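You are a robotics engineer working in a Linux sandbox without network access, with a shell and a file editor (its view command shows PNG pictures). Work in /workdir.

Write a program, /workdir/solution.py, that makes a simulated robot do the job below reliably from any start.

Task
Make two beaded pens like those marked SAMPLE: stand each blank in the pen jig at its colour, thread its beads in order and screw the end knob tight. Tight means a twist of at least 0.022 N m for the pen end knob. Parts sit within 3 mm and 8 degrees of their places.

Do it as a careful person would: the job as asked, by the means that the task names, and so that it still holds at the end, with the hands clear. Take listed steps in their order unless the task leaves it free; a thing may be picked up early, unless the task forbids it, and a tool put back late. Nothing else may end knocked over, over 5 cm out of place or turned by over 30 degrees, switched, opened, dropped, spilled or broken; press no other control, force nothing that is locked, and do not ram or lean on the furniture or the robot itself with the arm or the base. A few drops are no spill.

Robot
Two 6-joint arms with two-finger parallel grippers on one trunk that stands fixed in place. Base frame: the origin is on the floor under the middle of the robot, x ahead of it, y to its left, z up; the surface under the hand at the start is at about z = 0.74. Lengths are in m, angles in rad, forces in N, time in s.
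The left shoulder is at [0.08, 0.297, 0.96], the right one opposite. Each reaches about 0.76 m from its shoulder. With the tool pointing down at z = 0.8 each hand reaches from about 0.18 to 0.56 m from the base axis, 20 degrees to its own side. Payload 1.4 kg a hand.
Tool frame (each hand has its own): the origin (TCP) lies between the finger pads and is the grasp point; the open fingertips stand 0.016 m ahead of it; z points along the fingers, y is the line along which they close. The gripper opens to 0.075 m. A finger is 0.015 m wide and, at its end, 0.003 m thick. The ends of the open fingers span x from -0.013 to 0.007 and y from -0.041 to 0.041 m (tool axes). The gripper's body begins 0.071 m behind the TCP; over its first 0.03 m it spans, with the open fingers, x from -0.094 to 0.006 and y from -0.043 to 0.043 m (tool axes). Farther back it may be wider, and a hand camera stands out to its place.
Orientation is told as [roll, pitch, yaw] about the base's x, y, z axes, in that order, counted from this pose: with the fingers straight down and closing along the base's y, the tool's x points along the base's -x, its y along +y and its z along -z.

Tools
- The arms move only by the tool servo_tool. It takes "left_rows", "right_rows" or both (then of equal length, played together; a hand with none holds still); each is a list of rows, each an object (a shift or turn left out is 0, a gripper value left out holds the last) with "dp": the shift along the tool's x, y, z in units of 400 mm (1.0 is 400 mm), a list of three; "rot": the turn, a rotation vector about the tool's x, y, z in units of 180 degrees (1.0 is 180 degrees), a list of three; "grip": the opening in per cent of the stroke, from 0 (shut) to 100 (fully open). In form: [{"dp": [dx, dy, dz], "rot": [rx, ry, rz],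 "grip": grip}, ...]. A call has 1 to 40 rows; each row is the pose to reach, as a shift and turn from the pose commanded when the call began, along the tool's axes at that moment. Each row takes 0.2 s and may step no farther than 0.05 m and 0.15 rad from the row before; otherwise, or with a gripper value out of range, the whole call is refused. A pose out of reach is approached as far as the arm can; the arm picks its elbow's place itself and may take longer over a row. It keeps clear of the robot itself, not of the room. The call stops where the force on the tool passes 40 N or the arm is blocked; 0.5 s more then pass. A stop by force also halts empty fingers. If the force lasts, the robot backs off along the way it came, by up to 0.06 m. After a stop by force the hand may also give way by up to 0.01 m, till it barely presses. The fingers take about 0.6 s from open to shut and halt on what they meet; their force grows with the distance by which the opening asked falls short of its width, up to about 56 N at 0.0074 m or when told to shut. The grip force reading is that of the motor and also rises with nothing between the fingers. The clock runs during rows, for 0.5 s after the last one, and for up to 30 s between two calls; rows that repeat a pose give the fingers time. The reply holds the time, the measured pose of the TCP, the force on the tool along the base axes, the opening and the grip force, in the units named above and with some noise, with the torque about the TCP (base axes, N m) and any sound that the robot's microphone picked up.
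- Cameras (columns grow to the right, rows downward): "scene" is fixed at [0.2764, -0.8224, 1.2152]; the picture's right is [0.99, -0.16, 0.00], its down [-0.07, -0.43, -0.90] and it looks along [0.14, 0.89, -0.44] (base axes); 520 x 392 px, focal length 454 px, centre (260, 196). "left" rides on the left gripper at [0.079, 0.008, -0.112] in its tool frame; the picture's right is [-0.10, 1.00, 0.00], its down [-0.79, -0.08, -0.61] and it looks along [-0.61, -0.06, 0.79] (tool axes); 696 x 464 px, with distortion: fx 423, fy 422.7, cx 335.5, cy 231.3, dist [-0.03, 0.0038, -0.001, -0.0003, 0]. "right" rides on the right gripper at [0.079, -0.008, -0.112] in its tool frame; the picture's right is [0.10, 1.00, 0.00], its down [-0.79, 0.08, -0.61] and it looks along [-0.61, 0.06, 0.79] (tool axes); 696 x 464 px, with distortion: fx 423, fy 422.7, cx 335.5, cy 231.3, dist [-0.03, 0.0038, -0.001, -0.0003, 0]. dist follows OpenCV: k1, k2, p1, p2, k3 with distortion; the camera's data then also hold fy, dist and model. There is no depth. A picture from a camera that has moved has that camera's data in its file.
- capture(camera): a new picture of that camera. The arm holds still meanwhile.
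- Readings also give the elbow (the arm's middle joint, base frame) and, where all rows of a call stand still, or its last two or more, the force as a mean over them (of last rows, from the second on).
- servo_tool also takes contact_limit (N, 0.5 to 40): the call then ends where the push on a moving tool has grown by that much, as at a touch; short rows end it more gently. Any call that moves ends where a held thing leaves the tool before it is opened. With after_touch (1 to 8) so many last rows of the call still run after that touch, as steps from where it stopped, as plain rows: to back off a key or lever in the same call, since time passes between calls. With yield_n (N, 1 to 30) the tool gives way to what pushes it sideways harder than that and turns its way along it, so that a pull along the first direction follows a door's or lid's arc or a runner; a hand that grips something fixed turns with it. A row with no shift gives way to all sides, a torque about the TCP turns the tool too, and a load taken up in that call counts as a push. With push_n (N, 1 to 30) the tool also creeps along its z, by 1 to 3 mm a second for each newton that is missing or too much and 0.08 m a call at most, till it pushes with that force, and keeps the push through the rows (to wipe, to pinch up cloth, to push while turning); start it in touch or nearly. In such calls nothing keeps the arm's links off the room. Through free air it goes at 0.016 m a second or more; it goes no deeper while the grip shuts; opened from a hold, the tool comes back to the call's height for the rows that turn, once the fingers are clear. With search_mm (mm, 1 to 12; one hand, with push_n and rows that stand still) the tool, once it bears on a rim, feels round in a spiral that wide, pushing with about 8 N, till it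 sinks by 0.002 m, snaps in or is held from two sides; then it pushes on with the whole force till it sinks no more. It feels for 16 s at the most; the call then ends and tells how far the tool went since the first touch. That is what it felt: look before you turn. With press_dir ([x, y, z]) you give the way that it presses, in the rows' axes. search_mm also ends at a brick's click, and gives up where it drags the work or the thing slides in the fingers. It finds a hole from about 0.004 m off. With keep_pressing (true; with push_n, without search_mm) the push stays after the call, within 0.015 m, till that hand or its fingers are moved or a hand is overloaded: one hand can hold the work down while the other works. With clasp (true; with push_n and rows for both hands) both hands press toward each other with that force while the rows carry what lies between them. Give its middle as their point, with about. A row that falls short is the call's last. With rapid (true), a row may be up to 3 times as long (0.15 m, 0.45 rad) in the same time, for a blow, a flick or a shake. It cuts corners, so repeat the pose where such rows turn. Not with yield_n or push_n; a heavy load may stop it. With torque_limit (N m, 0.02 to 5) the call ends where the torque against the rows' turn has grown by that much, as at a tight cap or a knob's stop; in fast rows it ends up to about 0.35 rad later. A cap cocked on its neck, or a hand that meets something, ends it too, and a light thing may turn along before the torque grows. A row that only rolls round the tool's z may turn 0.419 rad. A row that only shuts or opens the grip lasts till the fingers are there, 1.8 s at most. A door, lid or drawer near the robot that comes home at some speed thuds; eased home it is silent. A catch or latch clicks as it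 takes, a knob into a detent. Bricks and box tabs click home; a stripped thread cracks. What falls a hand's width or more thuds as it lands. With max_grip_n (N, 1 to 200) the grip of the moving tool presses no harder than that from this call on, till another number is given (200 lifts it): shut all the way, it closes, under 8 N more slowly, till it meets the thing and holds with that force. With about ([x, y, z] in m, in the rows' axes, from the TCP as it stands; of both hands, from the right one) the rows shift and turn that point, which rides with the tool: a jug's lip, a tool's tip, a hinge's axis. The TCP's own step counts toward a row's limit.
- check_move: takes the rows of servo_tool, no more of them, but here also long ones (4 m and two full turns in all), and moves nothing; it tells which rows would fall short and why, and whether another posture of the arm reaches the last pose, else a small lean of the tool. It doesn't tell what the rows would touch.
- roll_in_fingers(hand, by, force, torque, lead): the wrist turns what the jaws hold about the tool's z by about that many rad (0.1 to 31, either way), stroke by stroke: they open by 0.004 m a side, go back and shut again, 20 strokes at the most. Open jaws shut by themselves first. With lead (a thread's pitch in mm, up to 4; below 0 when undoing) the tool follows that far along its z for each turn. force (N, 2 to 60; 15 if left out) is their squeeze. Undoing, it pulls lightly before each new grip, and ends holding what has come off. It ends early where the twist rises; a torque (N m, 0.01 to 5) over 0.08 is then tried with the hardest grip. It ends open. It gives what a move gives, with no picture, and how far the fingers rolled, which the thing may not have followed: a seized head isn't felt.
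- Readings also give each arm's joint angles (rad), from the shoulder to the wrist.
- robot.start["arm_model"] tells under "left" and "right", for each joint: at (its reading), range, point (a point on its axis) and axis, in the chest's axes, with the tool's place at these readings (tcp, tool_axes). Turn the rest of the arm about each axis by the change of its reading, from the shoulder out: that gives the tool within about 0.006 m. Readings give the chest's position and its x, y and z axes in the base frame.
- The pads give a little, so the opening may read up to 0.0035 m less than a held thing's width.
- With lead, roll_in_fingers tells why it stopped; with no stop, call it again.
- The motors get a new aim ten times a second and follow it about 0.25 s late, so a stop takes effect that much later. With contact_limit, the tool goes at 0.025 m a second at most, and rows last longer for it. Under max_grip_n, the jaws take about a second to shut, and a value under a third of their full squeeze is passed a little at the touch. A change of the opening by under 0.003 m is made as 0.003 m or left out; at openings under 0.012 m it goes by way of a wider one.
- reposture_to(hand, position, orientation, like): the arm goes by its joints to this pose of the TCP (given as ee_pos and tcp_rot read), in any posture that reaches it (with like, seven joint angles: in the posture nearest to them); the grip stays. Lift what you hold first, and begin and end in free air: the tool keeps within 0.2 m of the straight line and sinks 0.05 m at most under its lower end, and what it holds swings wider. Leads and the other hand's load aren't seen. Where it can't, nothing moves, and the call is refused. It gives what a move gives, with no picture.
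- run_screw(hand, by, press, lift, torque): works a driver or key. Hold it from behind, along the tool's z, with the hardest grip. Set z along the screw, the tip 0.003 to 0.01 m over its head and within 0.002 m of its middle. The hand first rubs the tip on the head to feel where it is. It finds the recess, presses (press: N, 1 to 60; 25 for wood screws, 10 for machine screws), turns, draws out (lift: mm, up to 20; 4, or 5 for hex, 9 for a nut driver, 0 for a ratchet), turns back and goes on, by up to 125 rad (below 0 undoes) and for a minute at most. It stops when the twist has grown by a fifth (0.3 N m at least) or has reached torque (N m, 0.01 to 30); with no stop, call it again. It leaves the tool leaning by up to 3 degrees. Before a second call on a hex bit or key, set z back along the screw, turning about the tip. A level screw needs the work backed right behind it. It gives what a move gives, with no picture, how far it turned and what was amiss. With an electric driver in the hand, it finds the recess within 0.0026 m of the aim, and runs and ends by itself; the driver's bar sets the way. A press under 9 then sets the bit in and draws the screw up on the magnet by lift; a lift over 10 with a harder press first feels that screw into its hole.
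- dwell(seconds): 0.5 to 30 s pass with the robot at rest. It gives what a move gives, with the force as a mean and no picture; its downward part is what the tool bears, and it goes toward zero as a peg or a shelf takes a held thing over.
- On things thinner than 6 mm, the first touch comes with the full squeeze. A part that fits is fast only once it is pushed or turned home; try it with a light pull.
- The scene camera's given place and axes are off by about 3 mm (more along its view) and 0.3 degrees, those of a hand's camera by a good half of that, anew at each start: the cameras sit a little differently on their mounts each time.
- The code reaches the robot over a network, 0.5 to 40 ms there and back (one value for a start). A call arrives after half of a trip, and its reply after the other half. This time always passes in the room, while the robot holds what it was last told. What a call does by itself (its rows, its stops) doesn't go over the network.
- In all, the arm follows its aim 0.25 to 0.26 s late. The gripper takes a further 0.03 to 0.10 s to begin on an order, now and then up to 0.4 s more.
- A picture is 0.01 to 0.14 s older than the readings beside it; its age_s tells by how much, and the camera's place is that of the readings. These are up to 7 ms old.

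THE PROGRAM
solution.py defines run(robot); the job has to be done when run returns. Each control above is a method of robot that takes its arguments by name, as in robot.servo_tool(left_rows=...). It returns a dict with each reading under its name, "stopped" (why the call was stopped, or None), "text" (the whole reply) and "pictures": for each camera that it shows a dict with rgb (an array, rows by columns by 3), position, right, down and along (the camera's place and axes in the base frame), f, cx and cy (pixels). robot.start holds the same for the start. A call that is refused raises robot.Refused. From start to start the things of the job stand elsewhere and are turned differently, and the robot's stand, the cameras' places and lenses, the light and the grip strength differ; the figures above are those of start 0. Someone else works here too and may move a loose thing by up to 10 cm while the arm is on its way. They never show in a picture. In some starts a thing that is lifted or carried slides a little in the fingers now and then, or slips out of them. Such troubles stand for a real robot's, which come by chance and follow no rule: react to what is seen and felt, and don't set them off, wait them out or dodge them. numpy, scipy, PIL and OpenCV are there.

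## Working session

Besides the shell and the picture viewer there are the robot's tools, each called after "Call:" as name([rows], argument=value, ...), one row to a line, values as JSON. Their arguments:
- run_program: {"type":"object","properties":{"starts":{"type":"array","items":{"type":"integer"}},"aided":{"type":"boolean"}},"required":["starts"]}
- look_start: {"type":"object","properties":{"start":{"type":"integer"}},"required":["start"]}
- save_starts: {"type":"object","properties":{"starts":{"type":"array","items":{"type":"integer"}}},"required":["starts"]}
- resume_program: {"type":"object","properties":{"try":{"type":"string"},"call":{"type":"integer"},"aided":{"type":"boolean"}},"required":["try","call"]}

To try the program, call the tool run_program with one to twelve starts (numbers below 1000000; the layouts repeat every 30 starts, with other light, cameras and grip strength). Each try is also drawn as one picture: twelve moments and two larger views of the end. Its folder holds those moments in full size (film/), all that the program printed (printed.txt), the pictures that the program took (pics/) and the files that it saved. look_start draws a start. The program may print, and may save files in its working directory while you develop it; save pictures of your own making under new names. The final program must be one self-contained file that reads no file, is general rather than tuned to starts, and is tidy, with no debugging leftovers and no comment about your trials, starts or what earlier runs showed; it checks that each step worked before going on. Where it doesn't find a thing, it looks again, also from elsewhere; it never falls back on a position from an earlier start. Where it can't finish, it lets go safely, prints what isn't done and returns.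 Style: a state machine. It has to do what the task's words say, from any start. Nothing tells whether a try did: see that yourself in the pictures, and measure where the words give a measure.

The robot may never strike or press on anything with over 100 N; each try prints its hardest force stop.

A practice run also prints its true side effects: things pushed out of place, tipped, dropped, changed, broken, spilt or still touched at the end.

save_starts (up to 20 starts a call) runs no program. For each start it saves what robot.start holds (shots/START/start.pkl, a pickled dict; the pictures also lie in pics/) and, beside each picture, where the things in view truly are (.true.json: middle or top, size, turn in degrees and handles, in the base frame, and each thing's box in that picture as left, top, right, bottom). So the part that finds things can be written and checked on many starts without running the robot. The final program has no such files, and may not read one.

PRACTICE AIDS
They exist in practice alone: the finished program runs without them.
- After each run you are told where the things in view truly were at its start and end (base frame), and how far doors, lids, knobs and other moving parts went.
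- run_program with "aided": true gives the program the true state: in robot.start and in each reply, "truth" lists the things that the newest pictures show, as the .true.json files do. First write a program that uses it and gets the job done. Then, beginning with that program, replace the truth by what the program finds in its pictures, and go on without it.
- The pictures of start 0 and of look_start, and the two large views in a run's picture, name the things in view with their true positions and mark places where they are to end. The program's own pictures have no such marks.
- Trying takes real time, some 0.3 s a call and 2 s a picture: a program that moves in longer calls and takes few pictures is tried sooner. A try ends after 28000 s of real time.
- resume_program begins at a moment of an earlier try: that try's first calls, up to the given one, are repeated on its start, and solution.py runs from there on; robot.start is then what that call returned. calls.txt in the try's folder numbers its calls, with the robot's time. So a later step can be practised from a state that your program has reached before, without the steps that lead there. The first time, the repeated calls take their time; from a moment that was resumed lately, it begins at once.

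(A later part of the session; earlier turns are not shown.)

```bash
cd /workdir; wc -l src/*; cat src/00_head* src/10_geom* src/20_arm*
```

```text
    33 src/00_head.py
   100 src/10_geom.py
   235 src/20_arm.py
   310 src/30_rig.py
   134 src/40_calib.py
   280 src/50_parts.py
   352 src/60_scene.py
   274 src/70_plan.py
   127 src/75_look.py
   565 src/80_job.py
  2410 total
"""Make two beaded pens: stand the blanks in the jig, thread the beads, screw the knobs on.

The arms calibrate themselves from their own pictures, find every part by fitting
its shape to what the cameras show, and line parts up with the rod while one hand
holds the part and the other hand's camera watches from the side.
"""
import collections
import copy
import dataclasses
import enum
import itertools
import math
import re
from dataclasses import dataclass

import cv2
import numpy as np
from scipy import ndimage
from scipy.optimize import least_squares
from scipy.sparse.csgraph import shortest_path
from scipy.spatial.distance import cdist
from scipy.spatial.transform import Rotation

MM = 1e-3
DEG = math.pi / 180
UP = np.array([0.0, 0.0, 1.0])
TABLE = 0.74


class Setback(Exception):
    """A step did not work out and has to be tried again or given up."""


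# ---------------------------------------------------------------- geometry

def rot_x(a):
    c, s = math.cos(a), math.sin(a)
    return np.array([[1, 0, 0], [0, c, -s], [0, s, c]])


def rot_y(a):
    c, s = math.cos(a), math.sin(a)
    return np.array([[c, 0, s], [0, 1, 0], [-s, 0, c]])


def rot_z(a):
    c, s = math.cos(a), math.sin(a)
    return np.array([[c, -s, 0], [s, c, 0], [0, 0, 1]])


def rot_exp(vector):
    return cv2.Rodrigues(np.asarray(vector, float))[0]


def rot_log(matrix):
    return Rotation.from_matrix(matrix).as_rotvec()


def norm(v):
    return np.linalg.norm(v, axis=-1)


def unit(v):
    v = np.asarray(v, float)
    return v / np.maximum(norm(v), 1e-12)[..., None]


def angle_between(a, b):
    return math.acos(np.clip(unit(a) @ unit(b), -1, 1))


def swing(a, b):
    """The smallest rotation that takes direction a to direction b."""
    axis = np.cross(a, b)
    if norm(axis) < 1e-9:
        axis = np.cross(a, [0.3, 0.5, 0.8])
    return rot_exp(unit(axis) * angle_between(a, b))


def wrap(a):
    return (a + math.pi) % (2 * math.pi) - math.pi


def level(v):
    return np.array([v[0], v[1], 0.0])


def heading(v):
    return math.atan2(v[1], v[0])


def intersect(origins, directions):
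    """The point nearest to a bundle of rays."""
    d = unit(directions)
    across = np.eye(3) - d[:, :, None] * d[:, None, :]
    return np.linalg.solve(across.sum(0) + 1e-9 * np.eye(3), np.einsum('nij,nj->i', across, origins))


@dataclass
class Pose:
    p: np.ndarray
    R: np.ndarray

    def __matmul__(self, other):
        return Pose(self.p + self.R @ other.p, self.R @ other.R)

    def inverse(self):
        return Pose(-self.R.T @ self.p, self.R.T)

    def apply(self, points):
        return np.asarray(points) @ self.R.T + self.p

    def local(self, points):
        return (np.asarray(points) - self.p) @ self.R

    def shifted(self, shift):
        return Pose(self.p + shift, self.R)

    def turned(self, R, about):
        return Pose(about + R @ (self.p - about), R @ self.R)

    def toward(self, other, t):
        return Pose(self.p + t * (other.p - self.p), self.R @ rot_exp(t * rot_log(self.R.T @ other.R)))


FINGERS_DOWN = np.diag([-1.0, 1.0, -1.0])


def attitude(yaw, pitch, roll=0.0):
    """Tool axes for fingers that point down, raised by pitch toward the heading yaw."""
    return rot_z(yaw) @ rot_y(-pitch) @ rot_x(roll) @ FINGERS_DOWN


# ---------------------------------------------------------------- arm model

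JOINT_LOW = np.array([-2.583, -1.536, 0.26, -1.536, 0.035, -2.059])
JOINT_HIGH = np.array([3.019, 2.059, 3.054, 1.536, 3.107, 2.059])
UPPER_ARM = 0.264
FOREARM = np.array([-0.06, 0.0, 0.245])
WRIST_LINK = 0.074
WRIST_TO_TCP = np.array([0.044, 0.0, 0.1663])
JOINT_SAG = np.array([0.0, 0.04, 0.04, 0.45, 0.55, 0.0]) * DEG      # per N m of gravity load
JOINT_PLAY = np.array([0.11, 0.0, 0.0, 0.09, 0.09, 0.0]) * DEG
CAMERA_TURN = {'left': [-0.49604, -0.54753, 1.60175], 'right': [-0.53352, -0.48400, 1.41570]}
FULL_GAP = 0.075
FINGER_TIP = 0.0153
GRIP = np.array([0.001, 0.0, 0.0095])       # where a held part sits between the pads
# Sections through a finger in tool axes: z, x of the back edge, x of the front edge, thickness.
FINGER_SECTIONS = np.array([[FINGER_TIP, -0.0058, 0.006, 0.0028], [-0.011, -0.0262, 0.006, 0.0073],
                            [-0.035, -0.050, 0.007, 0.022], [-0.052, -0.094, 0.007, 0.035],
                            [-0.062, -0.094, 0.007, 0.035]])


def finger_corners(gap, sign, first=0, last=None):
    return np.array([[x, sign * (gap / 2 + y), z] for z, back, front, thick in FINGER_SECTIONS[first:last]
                     for x in (back, front) for y in (0, thick)])


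def finger_spheres():
    """Spheres (x, y from the pad, z, radius) that fill one finger."""
    spheres = []
    for z in (0.0141, 0.0115, 0.0085, 0.005, 0.001, -0.0035, -0.009, -0.015, -0.022, -0.031, -0.042, -0.054):
        back, front, thick = (np.interp(-z, -FINGER_SECTIONS[:, 0], FINGER_SECTIONS[:, i]) for i in (1, 2, 3))
        radius = min(thick / 2, 0.009)
        count = math.ceil((front - back - 2 * radius) / (1.8 * radius)) + 1
        for x in np.linspace(back + radius, front - radius, count):
            spheres += [(x, y, z, radius) for y in {radius, thick - radius}]
    return np.array(spheres)


FINGER_SPHERES = finger_spheres()
BODY_SPHERES = np.array([(x, y, -0.075, 0.016) for x in (-0.08, -0.055, -0.03, -0.005) for y in (-0.035, 0, 0.035)]
                        + [(-0.044, 0, z, 0.032) for z in (-0.11, -0.14, -0.17)]
                        + [(x, 0, -0.12, 0.01) for x in (0.0, 0.02, 0.04, 0.06)])


class Hand:
    """One arm: its kinematics, its calibration and what it was last told and last read."""

    def __init__(self, name, chest):
        self.name = name
        self.side = 1 if name == 'left' else -1
        self.base = np.array([0.06, 0.3 * self.side, 0.0]) + chest
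        self.tool_at_zero = np.array([[1.0, 0, 0], [0, 0, -self.side], [0, self.side, 0]])
        self.mount = Pose(np.array([0.079, 0.0078 * self.side, -0.1124]), rot_exp(CAMERA_TURN[name]))
        self.offsets = np.zeros(6)      # true minus read zero of each joint
        self.shift = np.zeros(3)        # true minus read place of the whole arm
        self.gain = np.ones(3)          # takes the colour cast out of its camera's pictures
        self.lag = 0.0          # the side of its play on which the first joint rests
        self.told = None        # commanded joint angles
        self.adrift = False     # a stop has left the commanded angles in doubt
        self.read = None        # joint angles that the motors report
        self.gap = FULL_GAP
        self.rest = self.solve(Pose(np.array([0.29, 0.33 * self.side, 1.0]), attitude(0, 0.3)))
        self.load = np.zeros((0, 4))    # spheres, in tool axes, around what the fingers hold

    def chain(self, q):
        """The tool pose, and a point on and the direction of each joint's axis."""
        plane = rot_z(-self.side * q[0])
        link = plane @ rot_y(q[1] + q[2] + q[3])
        shoulder = self.base + 0.02 * plane[:, 0]
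        elbow = shoulder + plane @ rot_y(q[1])[:, 2] * UPPER_ARM
        knuckle = elbow + plane @ rot_y(q[1] + q[2]) @ FOREARM
        wrist = knuckle + link[:, 2] * WRIST_LINK
        flange = link @ rot_x(-self.side * q[4])
        R = flange @ rot_y(q[5]) @ self.tool_at_zero
        points = np.array([self.base, shoulder, elbow, knuckle, wrist, wrist])
        axes = np.array([-self.side * UP, *[plane[:, 1]] * 3, -self.side * link[:, 0], flange[:, 1]])
        return Pose(wrist + R @ WRIST_TO_TCP, R), points, axes

    def solve(self, pose):
        """Joint angles of the ideal arm for a tool pose; None out of reach."""
        wrist = pose.p - pose.R @ WRIST_TO_TCP - self.base
        azimuth = heading(wrist)
        R = rot_z(-azimuth) @ pose.R
        yaw = math.acos(min(1.0, max(-1.0, -self.side * R[1, 2])))
        pitch = (math.atan2(R[0, 2], R[2, 2]) + 1) % (2 * math.pi) - 1
        out = math.hypot(wrist[0], wrist[1]) - 0.02 - WRIST_LINK * math.sin(pitch)
        high = wrist[2] - WRIST_LINK * math.cos(pitch)
        forearm = math.hypot(FOREARM[0], FOREARM[2])
        cosine = (out ** 2 + high ** 2 - UPPER_ARM ** 2 - forearm ** 2) / (2 * UPPER_ARM * forearm)
        if abs(cosine) > 1:
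            return None
        bend = math.acos(cosine)
        shoulder = math.atan2(out, high) - math.atan2(forearm * math.sin(bend), UPPER_ARM + forearm * cosine)
        elbow = bend - math.atan2(FOREARM[0], FOREARM[2])
        rest = (rot_y(pitch) @ rot_x(-self.side * yaw)).T @ R @ self.tool_at_zero.T
        return np.array([-self.side * azimuth, shoulder, elbow, pitch - shoulder - elbow, yaw,
                         math.atan2(rest[0, 2], rest[0, 0])])

    def error(self, q):
        """True minus read joint angles: the zero offsets and the give under gravity."""
        tool, points, axes = self.chain(q)
        masses = np.array([1.3, 1.0, 0.45, 1.1])
        centres = np.array([points[1:3].mean(0), points[2:4].mean(0), points[3:5].mean(0),
                            points[4] + 0.058 * tool.R[:, 2]])
        load = np.zeros(6)
        for j in range(1, 5):
            lever = masses[j - 1:] @ (centres[j - 1:] - points[j])
            load[j] = 9.81 * (axes[j, 1] * lever[0] - axes[j, 0] * lever[1])
        return self.offsets + JOINT_SAG * load + JOINT_PLAY * np.tanh(load / 0.05)

    def true_joints(self, q, lag=0.0):
        true = q + self.error(q)
        true[0] -= lag * JOINT_PLAY[0]
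        return true

    def pose_at(self, q, lag=0.0):
        return self.chain(self.true_joints(q, lag))[0].shifted(self.shift)

    @property
    def pose(self):
        return self.pose_at(self.read, self.lag)

    @property
    def aim(self):
        return self.pose_at(self.told)

    def joints_for(self, pose, margin=0.03):
        """The joint angles to command so that the tool truly gets there; None out of reach."""
        q = self.solve(pose.shifted(-self.shift))
        if q is None:
            return None
        q = q - self.error(q)
        return q if self.freedom(q) > margin else None

    def reach(self, pose):
        """Like joints_for, but at the end of a joint's range the tool may lean a little about its grip."""
        q = self.joints_for(pose, 0.015)
        if q is not None:
            return q

        def miss(q):
            tool = self.pose_at(q)
            return np.r_[(tool.apply(GRIP) - pose.apply(GRIP)) / (0.3 * MM), rot_log(tool.R.T @ pose.R) / (8 * DEG)]

        bounds = JOINT_LOW + 0.015, JOINT_HIGH - 0.015
        guess = self.solve(pose)
        fit = least_squares(miss, np.clip(self.told if guess is None else guess, *bounds), bounds=bounds, max_nfev=60)
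        if norm(fit.fun) > 1:
            raise Setback(f'out of reach for the {self.name} hand')
        return fit.x

    @staticmethod
    def freedom(q):
        return min((q - JOINT_LOW).min(), (JOINT_HIGH - q).min())

    @staticmethod
    def strain(q):
        """How far the elbow is stretched beyond the range in which the calibration holds."""
        return max(0.0, 50 * DEG - q[2])

    def tool_spheres(self, gap):
        fingers = [(FINGER_SPHERES + [0, gap / 2, 0, 0]) * [1, sign, 1, 1] for sign in (-1, 1)]
        camera = np.r_[self.mount.apply([0, 0, -0.012]), 0.018]
        return np.vstack([*fingers, BODY_SPHERES, camera])

    def spheres(self, q, gap, loaded=False):
        """Spheres (x, y, z, radius) around fingers, gripper, camera and arm at commanded angles q."""
        tool, points, axes = self.chain(self.true_joints(q))
        local = np.vstack([self.tool_spheres(gap), self.load[:loaded * len(self.load)]])
        motor = -self.side * axes[4]
        links = [(*(points[4] + d * motor), 0.037) for d in (0.045, 0.07)]
        for a, b, count, radius in ((4, 3, 3, 0.04), (3, 2, 8, 0.045), (2, 1, 6, 0.05)):
            links += [(*point, radius) for point in np.linspace(points[a], points[b], count)[1:]]
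        return np.vstack([np.c_[tool.apply(local[:, :3]), local[:, 3]], links]) + np.r_[self.shift, 0]


@dataclass
class Solid:
    """An upright box, grown sideways by a radius; with no length and width it is a cylinder."""
    x: float
    y: float
    low: float
    high: float
    radius: float = 0.0
    length: float = 0.0
    width: float = 0.0
    yaw: float = 0.0

    @classmethod
    def around(cls, points):
        (x, y), (length, width), degrees = cv2.minAreaRect(np.float32(points[:, :2]))
        return cls(x, y, points[:, 2].min(), points[:, 2].max(), 0.0, length, width, degrees * DEG)

    @property
    def frame(self):
        return Pose(np.array([self.x, self.y, (self.low + self.high) / 2]), rot_z(self.yaw))

    @property
    def halves(self):
        return np.array([self.length / 2 + self.radius, self.width / 2 + self.radius, (self.high - self.low) / 2])

    @property
    def corners(self):
        return self.frame.apply(np.array(list(itertools.product((-1, 1), repeat=3))) * self.halves)

    def may_hide(self, point, eye):
        """False where the point and the eye lie outside the same face."""
        a, b = self.frame.local([point, eye])
        return not ((np.minimum(abs(a), abs(b)) > self.halves) & (a * b > 0)).any()


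class Space:
    """The table and the solids on it."""

    def __init__(self, solids=()):
        rows = [(s.x, s.y, s.low, s.high, s.radius, s.length / 2, s.width / 2, s.yaw) for s in solids]
        self.solids = np.array(rows).reshape(-1, 8)

    def distances(self, spheres):
        """How far each sphere is from each solid."""
        x, y, low, high, radius, length, width, yaw = self.solids.T
        dx, dy, z = spheres[:, :1] - x, spheres[:, 1:2] - y, spheres[:, 2:3]
        along, across = abs(dx * np.cos(yaw) + dy * np.sin(yaw)) - length, abs(dy * np.cos(yaw) - dx * np.sin(yaw)) - width
        side = np.hypot(np.maximum(along, 0), np.maximum(across, 0)) + np.minimum(np.maximum(along, across), 0) - radius
        over = np.maximum(z - high, low - z)
        return np.hypot(np.maximum(side, 0), np.maximum(over, 0)) + np.minimum(np.maximum(side, over), 0) - spheres[:, 3:]

    def clearance(self, spheres, table=True):
        floor = (spheres[:, 2] - spheres[:, 3]).min() - TABLE if table else 1.0
        return min(floor, self.distances(spheres).min(initial=1.0))


def separation(a, b):
    """The smallest gap between two sets of spheres."""
    return (cdist(a[:, :3], b[:, :3]) - a[:, 3:] - b[:, 3]).min()
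```

```bash
cd /workdir; cat src/30_rig*
```

```text
# ---------------------------------------------------------------- pictures and motion

class View:
    """A picture, the pose of its camera and where the hands were."""

    def __init__(self, picture, name, hands):
        self.name = name
        self.rgb = np.asarray(picture['rgb'])
        self.focal = np.array([picture['f'], picture.get('fy', picture['f'])])
        self.centre = np.array([picture['cx'], picture['cy']])
        self.dist = np.array(picture.get('dist', np.zeros(5)), float)
        axes = Rotation.from_matrix(np.array([picture[k] for k in ('right', 'down', 'along')]).T).as_matrix()
        self.camera = Pose(np.array(picture['position'], float), axes)
        self.arms = {h.name: (h.read.copy(), h.lag, h.gap) for h in hands}
        self.tools = {}
        self.place(hands)

    def place(self, hands):
        """Work out the true poses of the tools and of the camera from the calibration."""
        for hand in hands:
            q, lag, gap = self.arms[hand.name]
            self.tools[hand.name] = (hand.pose_at(q, lag), gap)
            if hand.name == self.name:
                self.camera = self.tools[hand.name][0] @ hand.mount
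                self.gain = hand.gain

    def shift(self, shift):
        tool, gap = self.tools[self.name]
        self.camera, self.tools[self.name] = self.camera.shifted(shift), (tool.shifted(shift), gap)

    def balanced(self):
        """The picture with the colour cast taken out, so that the table is a grey of 100."""
        return np.minimum(self.rgb * self.gain.astype(np.float32), np.float32(255 * self.gain.min()))

    def project(self, points):
        local = self.camera.local(points)
        xy = np.clip(local[..., :2] / np.maximum(local[..., 2:], 5 * MM), -2, 2)
        x, y = xy[..., 0], xy[..., 1]
        k1, k2, p1, p2, _ = self.dist
        r2 = x * x + y * y
        radial = 1 + k1 * r2 + k2 * r2 * r2
        bent = np.stack([x * radial + 2 * p1 * x * y + p2 * (r2 + 2 * x * x),
                         y * radial + p1 * (r2 + 2 * y * y) + 2 * p2 * x * y], -1)
        return bent * self.focal + self.centre

    def sight(self, pixels):
        """Unit directions of pixels in the camera's axes."""
        pixels = np.asarray(pixels, float)
        xy = cv2.undistortPoints(((pixels - self.centre) / self.focal).reshape(-1, 1, 2), np.eye(3), self.dist)
        xy = xy.reshape(pixels.shape)
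        return unit(np.concatenate([xy, np.ones_like(xy[..., :1])], -1))

    def rays(self, pixels):
        return self.sight(pixels) @ self.camera.R.T

    def at_height(self, pixels, z):
        rays = self.rays(pixels)
        return self.camera.p + rays * ((z - self.camera.p[2]) / np.minimum(rays[..., 2:], -1e-3))

    def scale(self, point):
        """Pixels per metre at a point."""
        return self.focal[0] / max(self.camera.local(point)[2], 0.01)

    def inside(self, pixels, border=0):
        size = np.array(self.rgb.shape[1::-1])
        return ((pixels >= border) & (pixels <= size - 1 - border)).all(-1)

    def mask(self, solids, grow=0):
        """The pixels that these convex solids, each given by its corners, cover."""
        mask = np.zeros(self.rgb.shape[:2], np.uint8)
        for corners in solids:
            if (self.camera.local(corners)[:, 2] > 0.01).all():
                hull = cv2.convexHull(self.project(corners).astype(np.float32))
                cv2.fillConvexPoly(mask, np.int32(np.round(hull * 16)), 1, shift=4)
        if grow:
            mask = cv2.dilate(mask, cv2.getStructuringElement(cv2.MORPH_ELLIPSE, (2 * grow + 1,) * 2))
        return mask > 0

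    def cover(self, grow=0, but=()):
        """The pixels that the grippers hide, but for some fingers, each given as its hand's name and its side."""
        solids = []
        for name, (tool, gap) in self.tools.items():
            own = [finger_corners(gap, sign, i, i + 2) for sign in (-1, 1) if (name, sign) not in but
                   for i in range(len(FINGER_SECTIONS) - 1)]
            own.append(np.array(list(itertools.product((-0.094, 0.009), (-0.05, 0.05), (-0.06, -0.09)))))
            if name != self.name:
                own.append(np.array(list(itertools.product((-0.075, -0.013), (-0.03, 0.03), (-0.09, -0.24)))))
            solids += [tool.apply(corners) for corners in own]
        return self.mask(solids, grow)

    def table_colour(self):
        """The usual colour of the table in this picture; None where it shows too little of it."""
        pixels = np.moveaxis(np.mgrid[4:self.rgb.shape[1]:8, 4:self.rgb.shape[0]:8], 0, -1).reshape(-1, 2)
        x, y, _ = self.at_height(pixels, TABLE).T
        pixels = pixels[(x > 0.24) & (x < 0.74) & (abs(y) < 0.55) & ~self.cover(6)[pixels[:, 1], pixels[:, 0]]]
        return np.median(self.rgb[pixels[:, 1], pixels[:, 0]], 0) + 0.5 if len(pixels) > 100 else None


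class Rig:
    """Sends joint paths to the robot as tool rows and keeps track of its readings."""

    def __init__(self, robot):
        self.robot = robot
        chest = np.array([0.0, 0.0, round(robot.start['chest position'][2], 2)])
        self.hands = [Hand('left', chest), Hand('right', chest)]
        self.left, self.right = self.hands
        self.note(robot.start)
        for hand in self.hands:
            hand.told = hand.read.copy()

    def other(self, hand):
        return self.right if hand is self.left else self.left

    def note(self, reply):
        self.reply = reply
        for hand in self.hands:
            R = Rotation.from_euler('xyz', reply[f'{hand.name}_tcp_rot']).as_matrix() @ FINGERS_DOWN
            pose = Pose(np.array(reply[f'{hand.name}_ee_pos'], float), R)
            q = np.array(reply[f'{hand.name}_joint angles'], float)[[0, 1, 3, 4, 5, 6]]
            tool, points, axes = hand.chain(q)
            jacobian = np.vstack([np.cross(axes, tool.p - points).T / 0.15, axes.T / 0.7, np.eye(6)])
            q += np.linalg.lstsq(jacobian, np.r_[(pose.p - tool.p) / 0.15, rot_log(R @ tool.R.T) / 0.7, np.zeros(6)],
                                 rcond=None)[0]
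            if hand.read is not None:
                hand.lag = float(np.clip(hand.lag + (q[0] - hand.read[0]) / JOINT_PLAY[0], -1, 1))
            hand.read = q
            hand.gap = reply[f'{hand.name}_finger_gap']

    def look(self, name):
        return View(self.robot.capture(camera=name)['pictures'][name], name, self.hands)

    @staticmethod
    def rows(hand, path, gap=None):
        origin = hand.chain(hand.told)[0].inverse()
        steps = [origin @ hand.chain(q)[0] for q in path]
        grip = {} if gap is None else {'grip': float(np.clip(100 * gap / FULL_GAP, 0, 100))}
        return {f'{hand.name}_rows': [{'dp': (s.p / 0.4).tolist(), 'rot': (rot_log(s.R) / math.pi).tolist(), **grip} for s in steps]}

    @staticmethod
    def short_rows(hand, reply):
        """The rows, counted from 1, of which a reply says that a hand falls short."""
        found = re.search(hand.name + r' hand (?:would fall short|out of reach)[^:]*: row ([\d, ]+)', reply['text'])
        return [int(row) for row in re.findall(r'\d+', found[1])] if found else []

    def playable(self, hand, path):
        """How many of these waypoints the robot's own guard lets a hand reach."""
        return min(self.short_rows(hand, self.robot.check_move(**self.rows(hand, path))), default=len(path) + 1) - 1

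    def send(self, paths, gaps=None, **options):
        """Play joint paths of equal length, one row a waypoint. Returns why the robot stopped, if it did."""
        for first in range(0, max(map(len, paths.values())), 40):
            pieces = {hand: path[first:first + 40] for hand, path in paths.items()}
            rows = collections.ChainMap(*(self.rows(hand, piece, (gaps or {}).get(hand)) for hand, piece in pieces.items()))
            self.note(self.robot.servo_tool(**rows, **options))
            stopped = why = self.reply['stopped']
            for hand, piece in pieces.items():
                short = self.short_rows(hand, self.reply)
                hand.adrift |= bool(stopped or short)
                if len(piece) in short or stopped and 'measured' in stopped:
                    hand.told, why = hand.read.copy(), stopped or 'it fell short'
                else:
                    hand.told = self.progress(hand, [hand.told] + piece) if stopped else piece[-1].copy()
            if why:
                return why
        return None

    def anchor(self, hand):
        """Command the pose at which a hand in free air is meant to be, so that later rows count from a known pose."""
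        pose = hand.chain(hand.told)[0]
        self.note(self.robot.reposture_to(hand=hand.name, position=pose.p.tolist(), like=list(self.reply[f'{hand.name}_joint angles']),
                                          orientation=Rotation.from_matrix(pose.R @ FINGERS_DOWN).as_euler('xyz').tolist()))
        hand.adrift = False

    @staticmethod
    def progress(hand, path):
        """The point of a joint path at which a stopped hand stands."""
        fine = np.concatenate([np.linspace(a, b, 25) for a, b in zip(path, path[1:])])
        here = hand.chain(hand.read)[0].p
        return min(fine, key=lambda q: norm(hand.chain(q)[0].p - here) + 0.01 * norm(q - hand.read))

    @staticmethod
    def sweep(hand, start, end, step=0.035):
        """Waypoints on the straight joint path, each within a row's reach of the one before."""
        count = 1
        while True:
            path = list(np.linspace(start, end, count + 1))
            tools = [hand.chain(q)[0] for q in path]
            excess = max(max(norm(b.p - a.p) / step, norm(rot_log(a.R.T @ b.R)) / 0.135)
                         for a, b in zip(tools, tools[1:]))
            if excess <= 1:
                return path[1:]
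            count = max(count + 1, int(count * excess))

    def move_together(self, targets, gaps=None):
        paths = {hand: self.sweep(hand, hand.told, q) for hand, q in targets.items()}
        length = max(map(len, paths.values()))
        return self.send({hand: list(np.linspace(hand.told, q, length + 1)[1:]) for hand, q in targets.items()}, gaps)

    def route(self, hand, goal, space, gap, detours=0):
        """Corners of a joint path to goal that keeps clear of the solids and of the other arm; None if there is none.

        With detours, so many random poses near both ends are tried as well, and the way may be narrower."""
        other = self.other(hand)
        theirs = other.spheres(other.told, other.gap, loaded=True)

        def room(q):
            spheres = hand.spheres(q, gap, loaded=True)
            return min(space.clearance(spheres), separation(spheres, theirs) - 0.008)

        ends = [(hand.pose_at(q), room(q)) for q in (hand.told, goal)]
        margin = 0.012 if detours else 0.02

        def free(a, b):
            for q in self.sweep(hand, a, b, 0.008):
                tcp = hand.pose_at(q).p
                if room(q) < min(margin, *(left - MM + 10 * margin * norm(tcp - end.p) for end, left in ends)):
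                    return False
            return True

        corners = [hand.told, goal, hand.rest, hand.solve(Pose(np.array([0.4, 0.25 * hand.side, 1.05]), attitude(0, 0.8)))]
        poses = [end.shifted(rise * UP - back * unit(level(end.p - hand.base)))
                 for (end, _), rise, back in itertools.product(ends, (0, 0.05, 0.12, 0.23), (0, 0.06, 0.14)) if rise + back]
        poses += [Pose(end.p + 0.06 * noise[:3] + 0.03 * UP, end.R @ rot_exp(0.15 * noise[3:]))
                  for end, _ in ends for noise in np.random.default_rng(0).normal(size=(detours, 6))]
        corners += [q for q in map(hand.joints_for, poses) if q is not None and room(q) > 0.008]
        places = np.array([np.r_[hand.pose_at(q).p, 0.1 * q] for q in corners])
        cost = cdist(places, places) + 0.05
        checked = set()
        while True:
            before = shortest_path(cost, indices=0, return_predecessors=True)[1]
            if before[1] < 0:
                return None
            way = [1]
            while way[0]:
                way.insert(0, before[way[0]])
            legs = [leg for leg in zip(way, way[1:]) if leg not in checked]
            blocked = next((leg for leg in legs if not free(corners[leg[0]], corners[leg[1]]) or checked.add(leg)), None)
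            if blocked is None:
                return [corners[k] for k in way[1:]]
            cost[blocked] = cost[blocked[::-1]] = np.inf

    def travel(self, hand, goal, space, gap=None):
        widest = max(hand.gap, gap or 0)
        corners = self.route(hand, goal, space, widest) or self.route(hand, goal, space, widest, 60)
        if corners is None:
            raise Setback(f'no free way for the {hand.name} hand')
        path = []
        for start, end in zip([hand.told] + corners, corners):
            path += self.sweep(hand, start, end) + [end]
        stopped = self.send({hand: path}, None if gap is None else {hand: gap})
        if stopped:
            raise Setback(f'the {hand.name} hand was stopped: {stopped}')

    def line(self, hand, start, end, step):
        """Joint waypoints that take the tool straight from one pose to another."""
        count = max(1, math.ceil(max(norm(end.p - start.p) / step, norm(rot_log(start.R.T @ end.R)) / 0.1)))
        return [hand.reach(start.toward(end, t)) for t in np.linspace(0, 1, count + 1)[1:]]

    def glide(self, hand, *poses, step=0.01, gap=None, **options):
        path = []
        for start, end in zip((hand.aim,) + poses, poses):
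            path += self.line(hand, start, end, step)
        return self.send({hand: path}, None if gap is None else {hand: gap}, **options)

    def settle(self, hand, goal, tolerance, hop=0.016, tries=8):
        """Come down on goal again and again, aiming off by what friction took, till the tool stands there."""
        target, above = hand.reach(goal), hand.reach(goal.shifted(hop * UP))
        bias = np.zeros(6)
        for attempt in range(tries):
            path = self.sweep(hand, hand.told, above + bias) + list(np.linspace(above, target, 3) + bias)
            if self.send({hand: path}):
                raise Setback(f'the {hand.name} hand was stopped')
            miss = hand.pose.apply(GRIP) - goal.apply(GRIP)
            if norm(miss * [1, 1, 0.35]) < tolerance * (1 + 0.15 * attempt):
                break
            bias -= (0.8 if attempt < 2 else 0.5) * (hand.read - target)

    def grip(self, hand, gap, **options):
        self.send({hand: [hand.told]}, {hand: gap}, **options)

    def viewpoints(self, hand, target, space, merit, ranges, slopes, other_at=()):
        """Joint angles from which the hand's camera sees target, the best by merit(sight line, range) first, if it has any.

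        They leave room for the other hand at all the poses other_at, and look past it at the first of these."""
        other = self.other(hand)
        theirs = [other.spheres(q, other.gap) for q in map(other.reach, other_at)] or [other.spheres(other.told, other.gap)]
        apart = space.distances(np.r_[target, 0.004][None])[0] > 0
        options = []
        for bearing, slope, reach in itertools.product(np.arange(0, 360, 12) * DEG, slopes, ranges):
            sight = attitude(bearing, math.pi / 2 - slope)
            worth = merit(sight[:, 2], reach)
            if worth is None:
                continue
            for dip, lean in itertools.product((0.15, -0.08, -0.3), (0, -0.45, 0.45)):
                R = sight @ rot_z(lean) @ rot_y(dip - math.asin(hand.mount.R[0, 2]))
                pose = Pose(target - reach * sight[:, 2] - R @ hand.mount.p, R)
                q = hand.solve(pose)
                if q is not None and hand.freedom(q) > 0.12:
                    cost = 0.1 * (abs(lean) + abs(dip)) + 0.03 * norm(q - hand.told) + 4 * hand.strain(q)
                    options.append((worth - cost, pose, sight[:, 2], reach))
        for _, pose, sight, reach in sorted(options, key=lambda option: -option[0]):
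            q = hand.joints_for(pose)
            if q is None:
                continue
            spheres = hand.spheres(q, FULL_GAP)
            beam = np.array([(*(target - d * sight), 0.004 + 0.03 * d) for d in np.arange(0.01, reach, 0.006)])
            if (space.clearance(spheres) > 0.015 and (space.distances(beam)[:, apart] > 0).all() and separation(beam, theirs[0]) > 0
                    and all(separation(spheres, each) > 0.025 for each in theirs)):
                yield q
```

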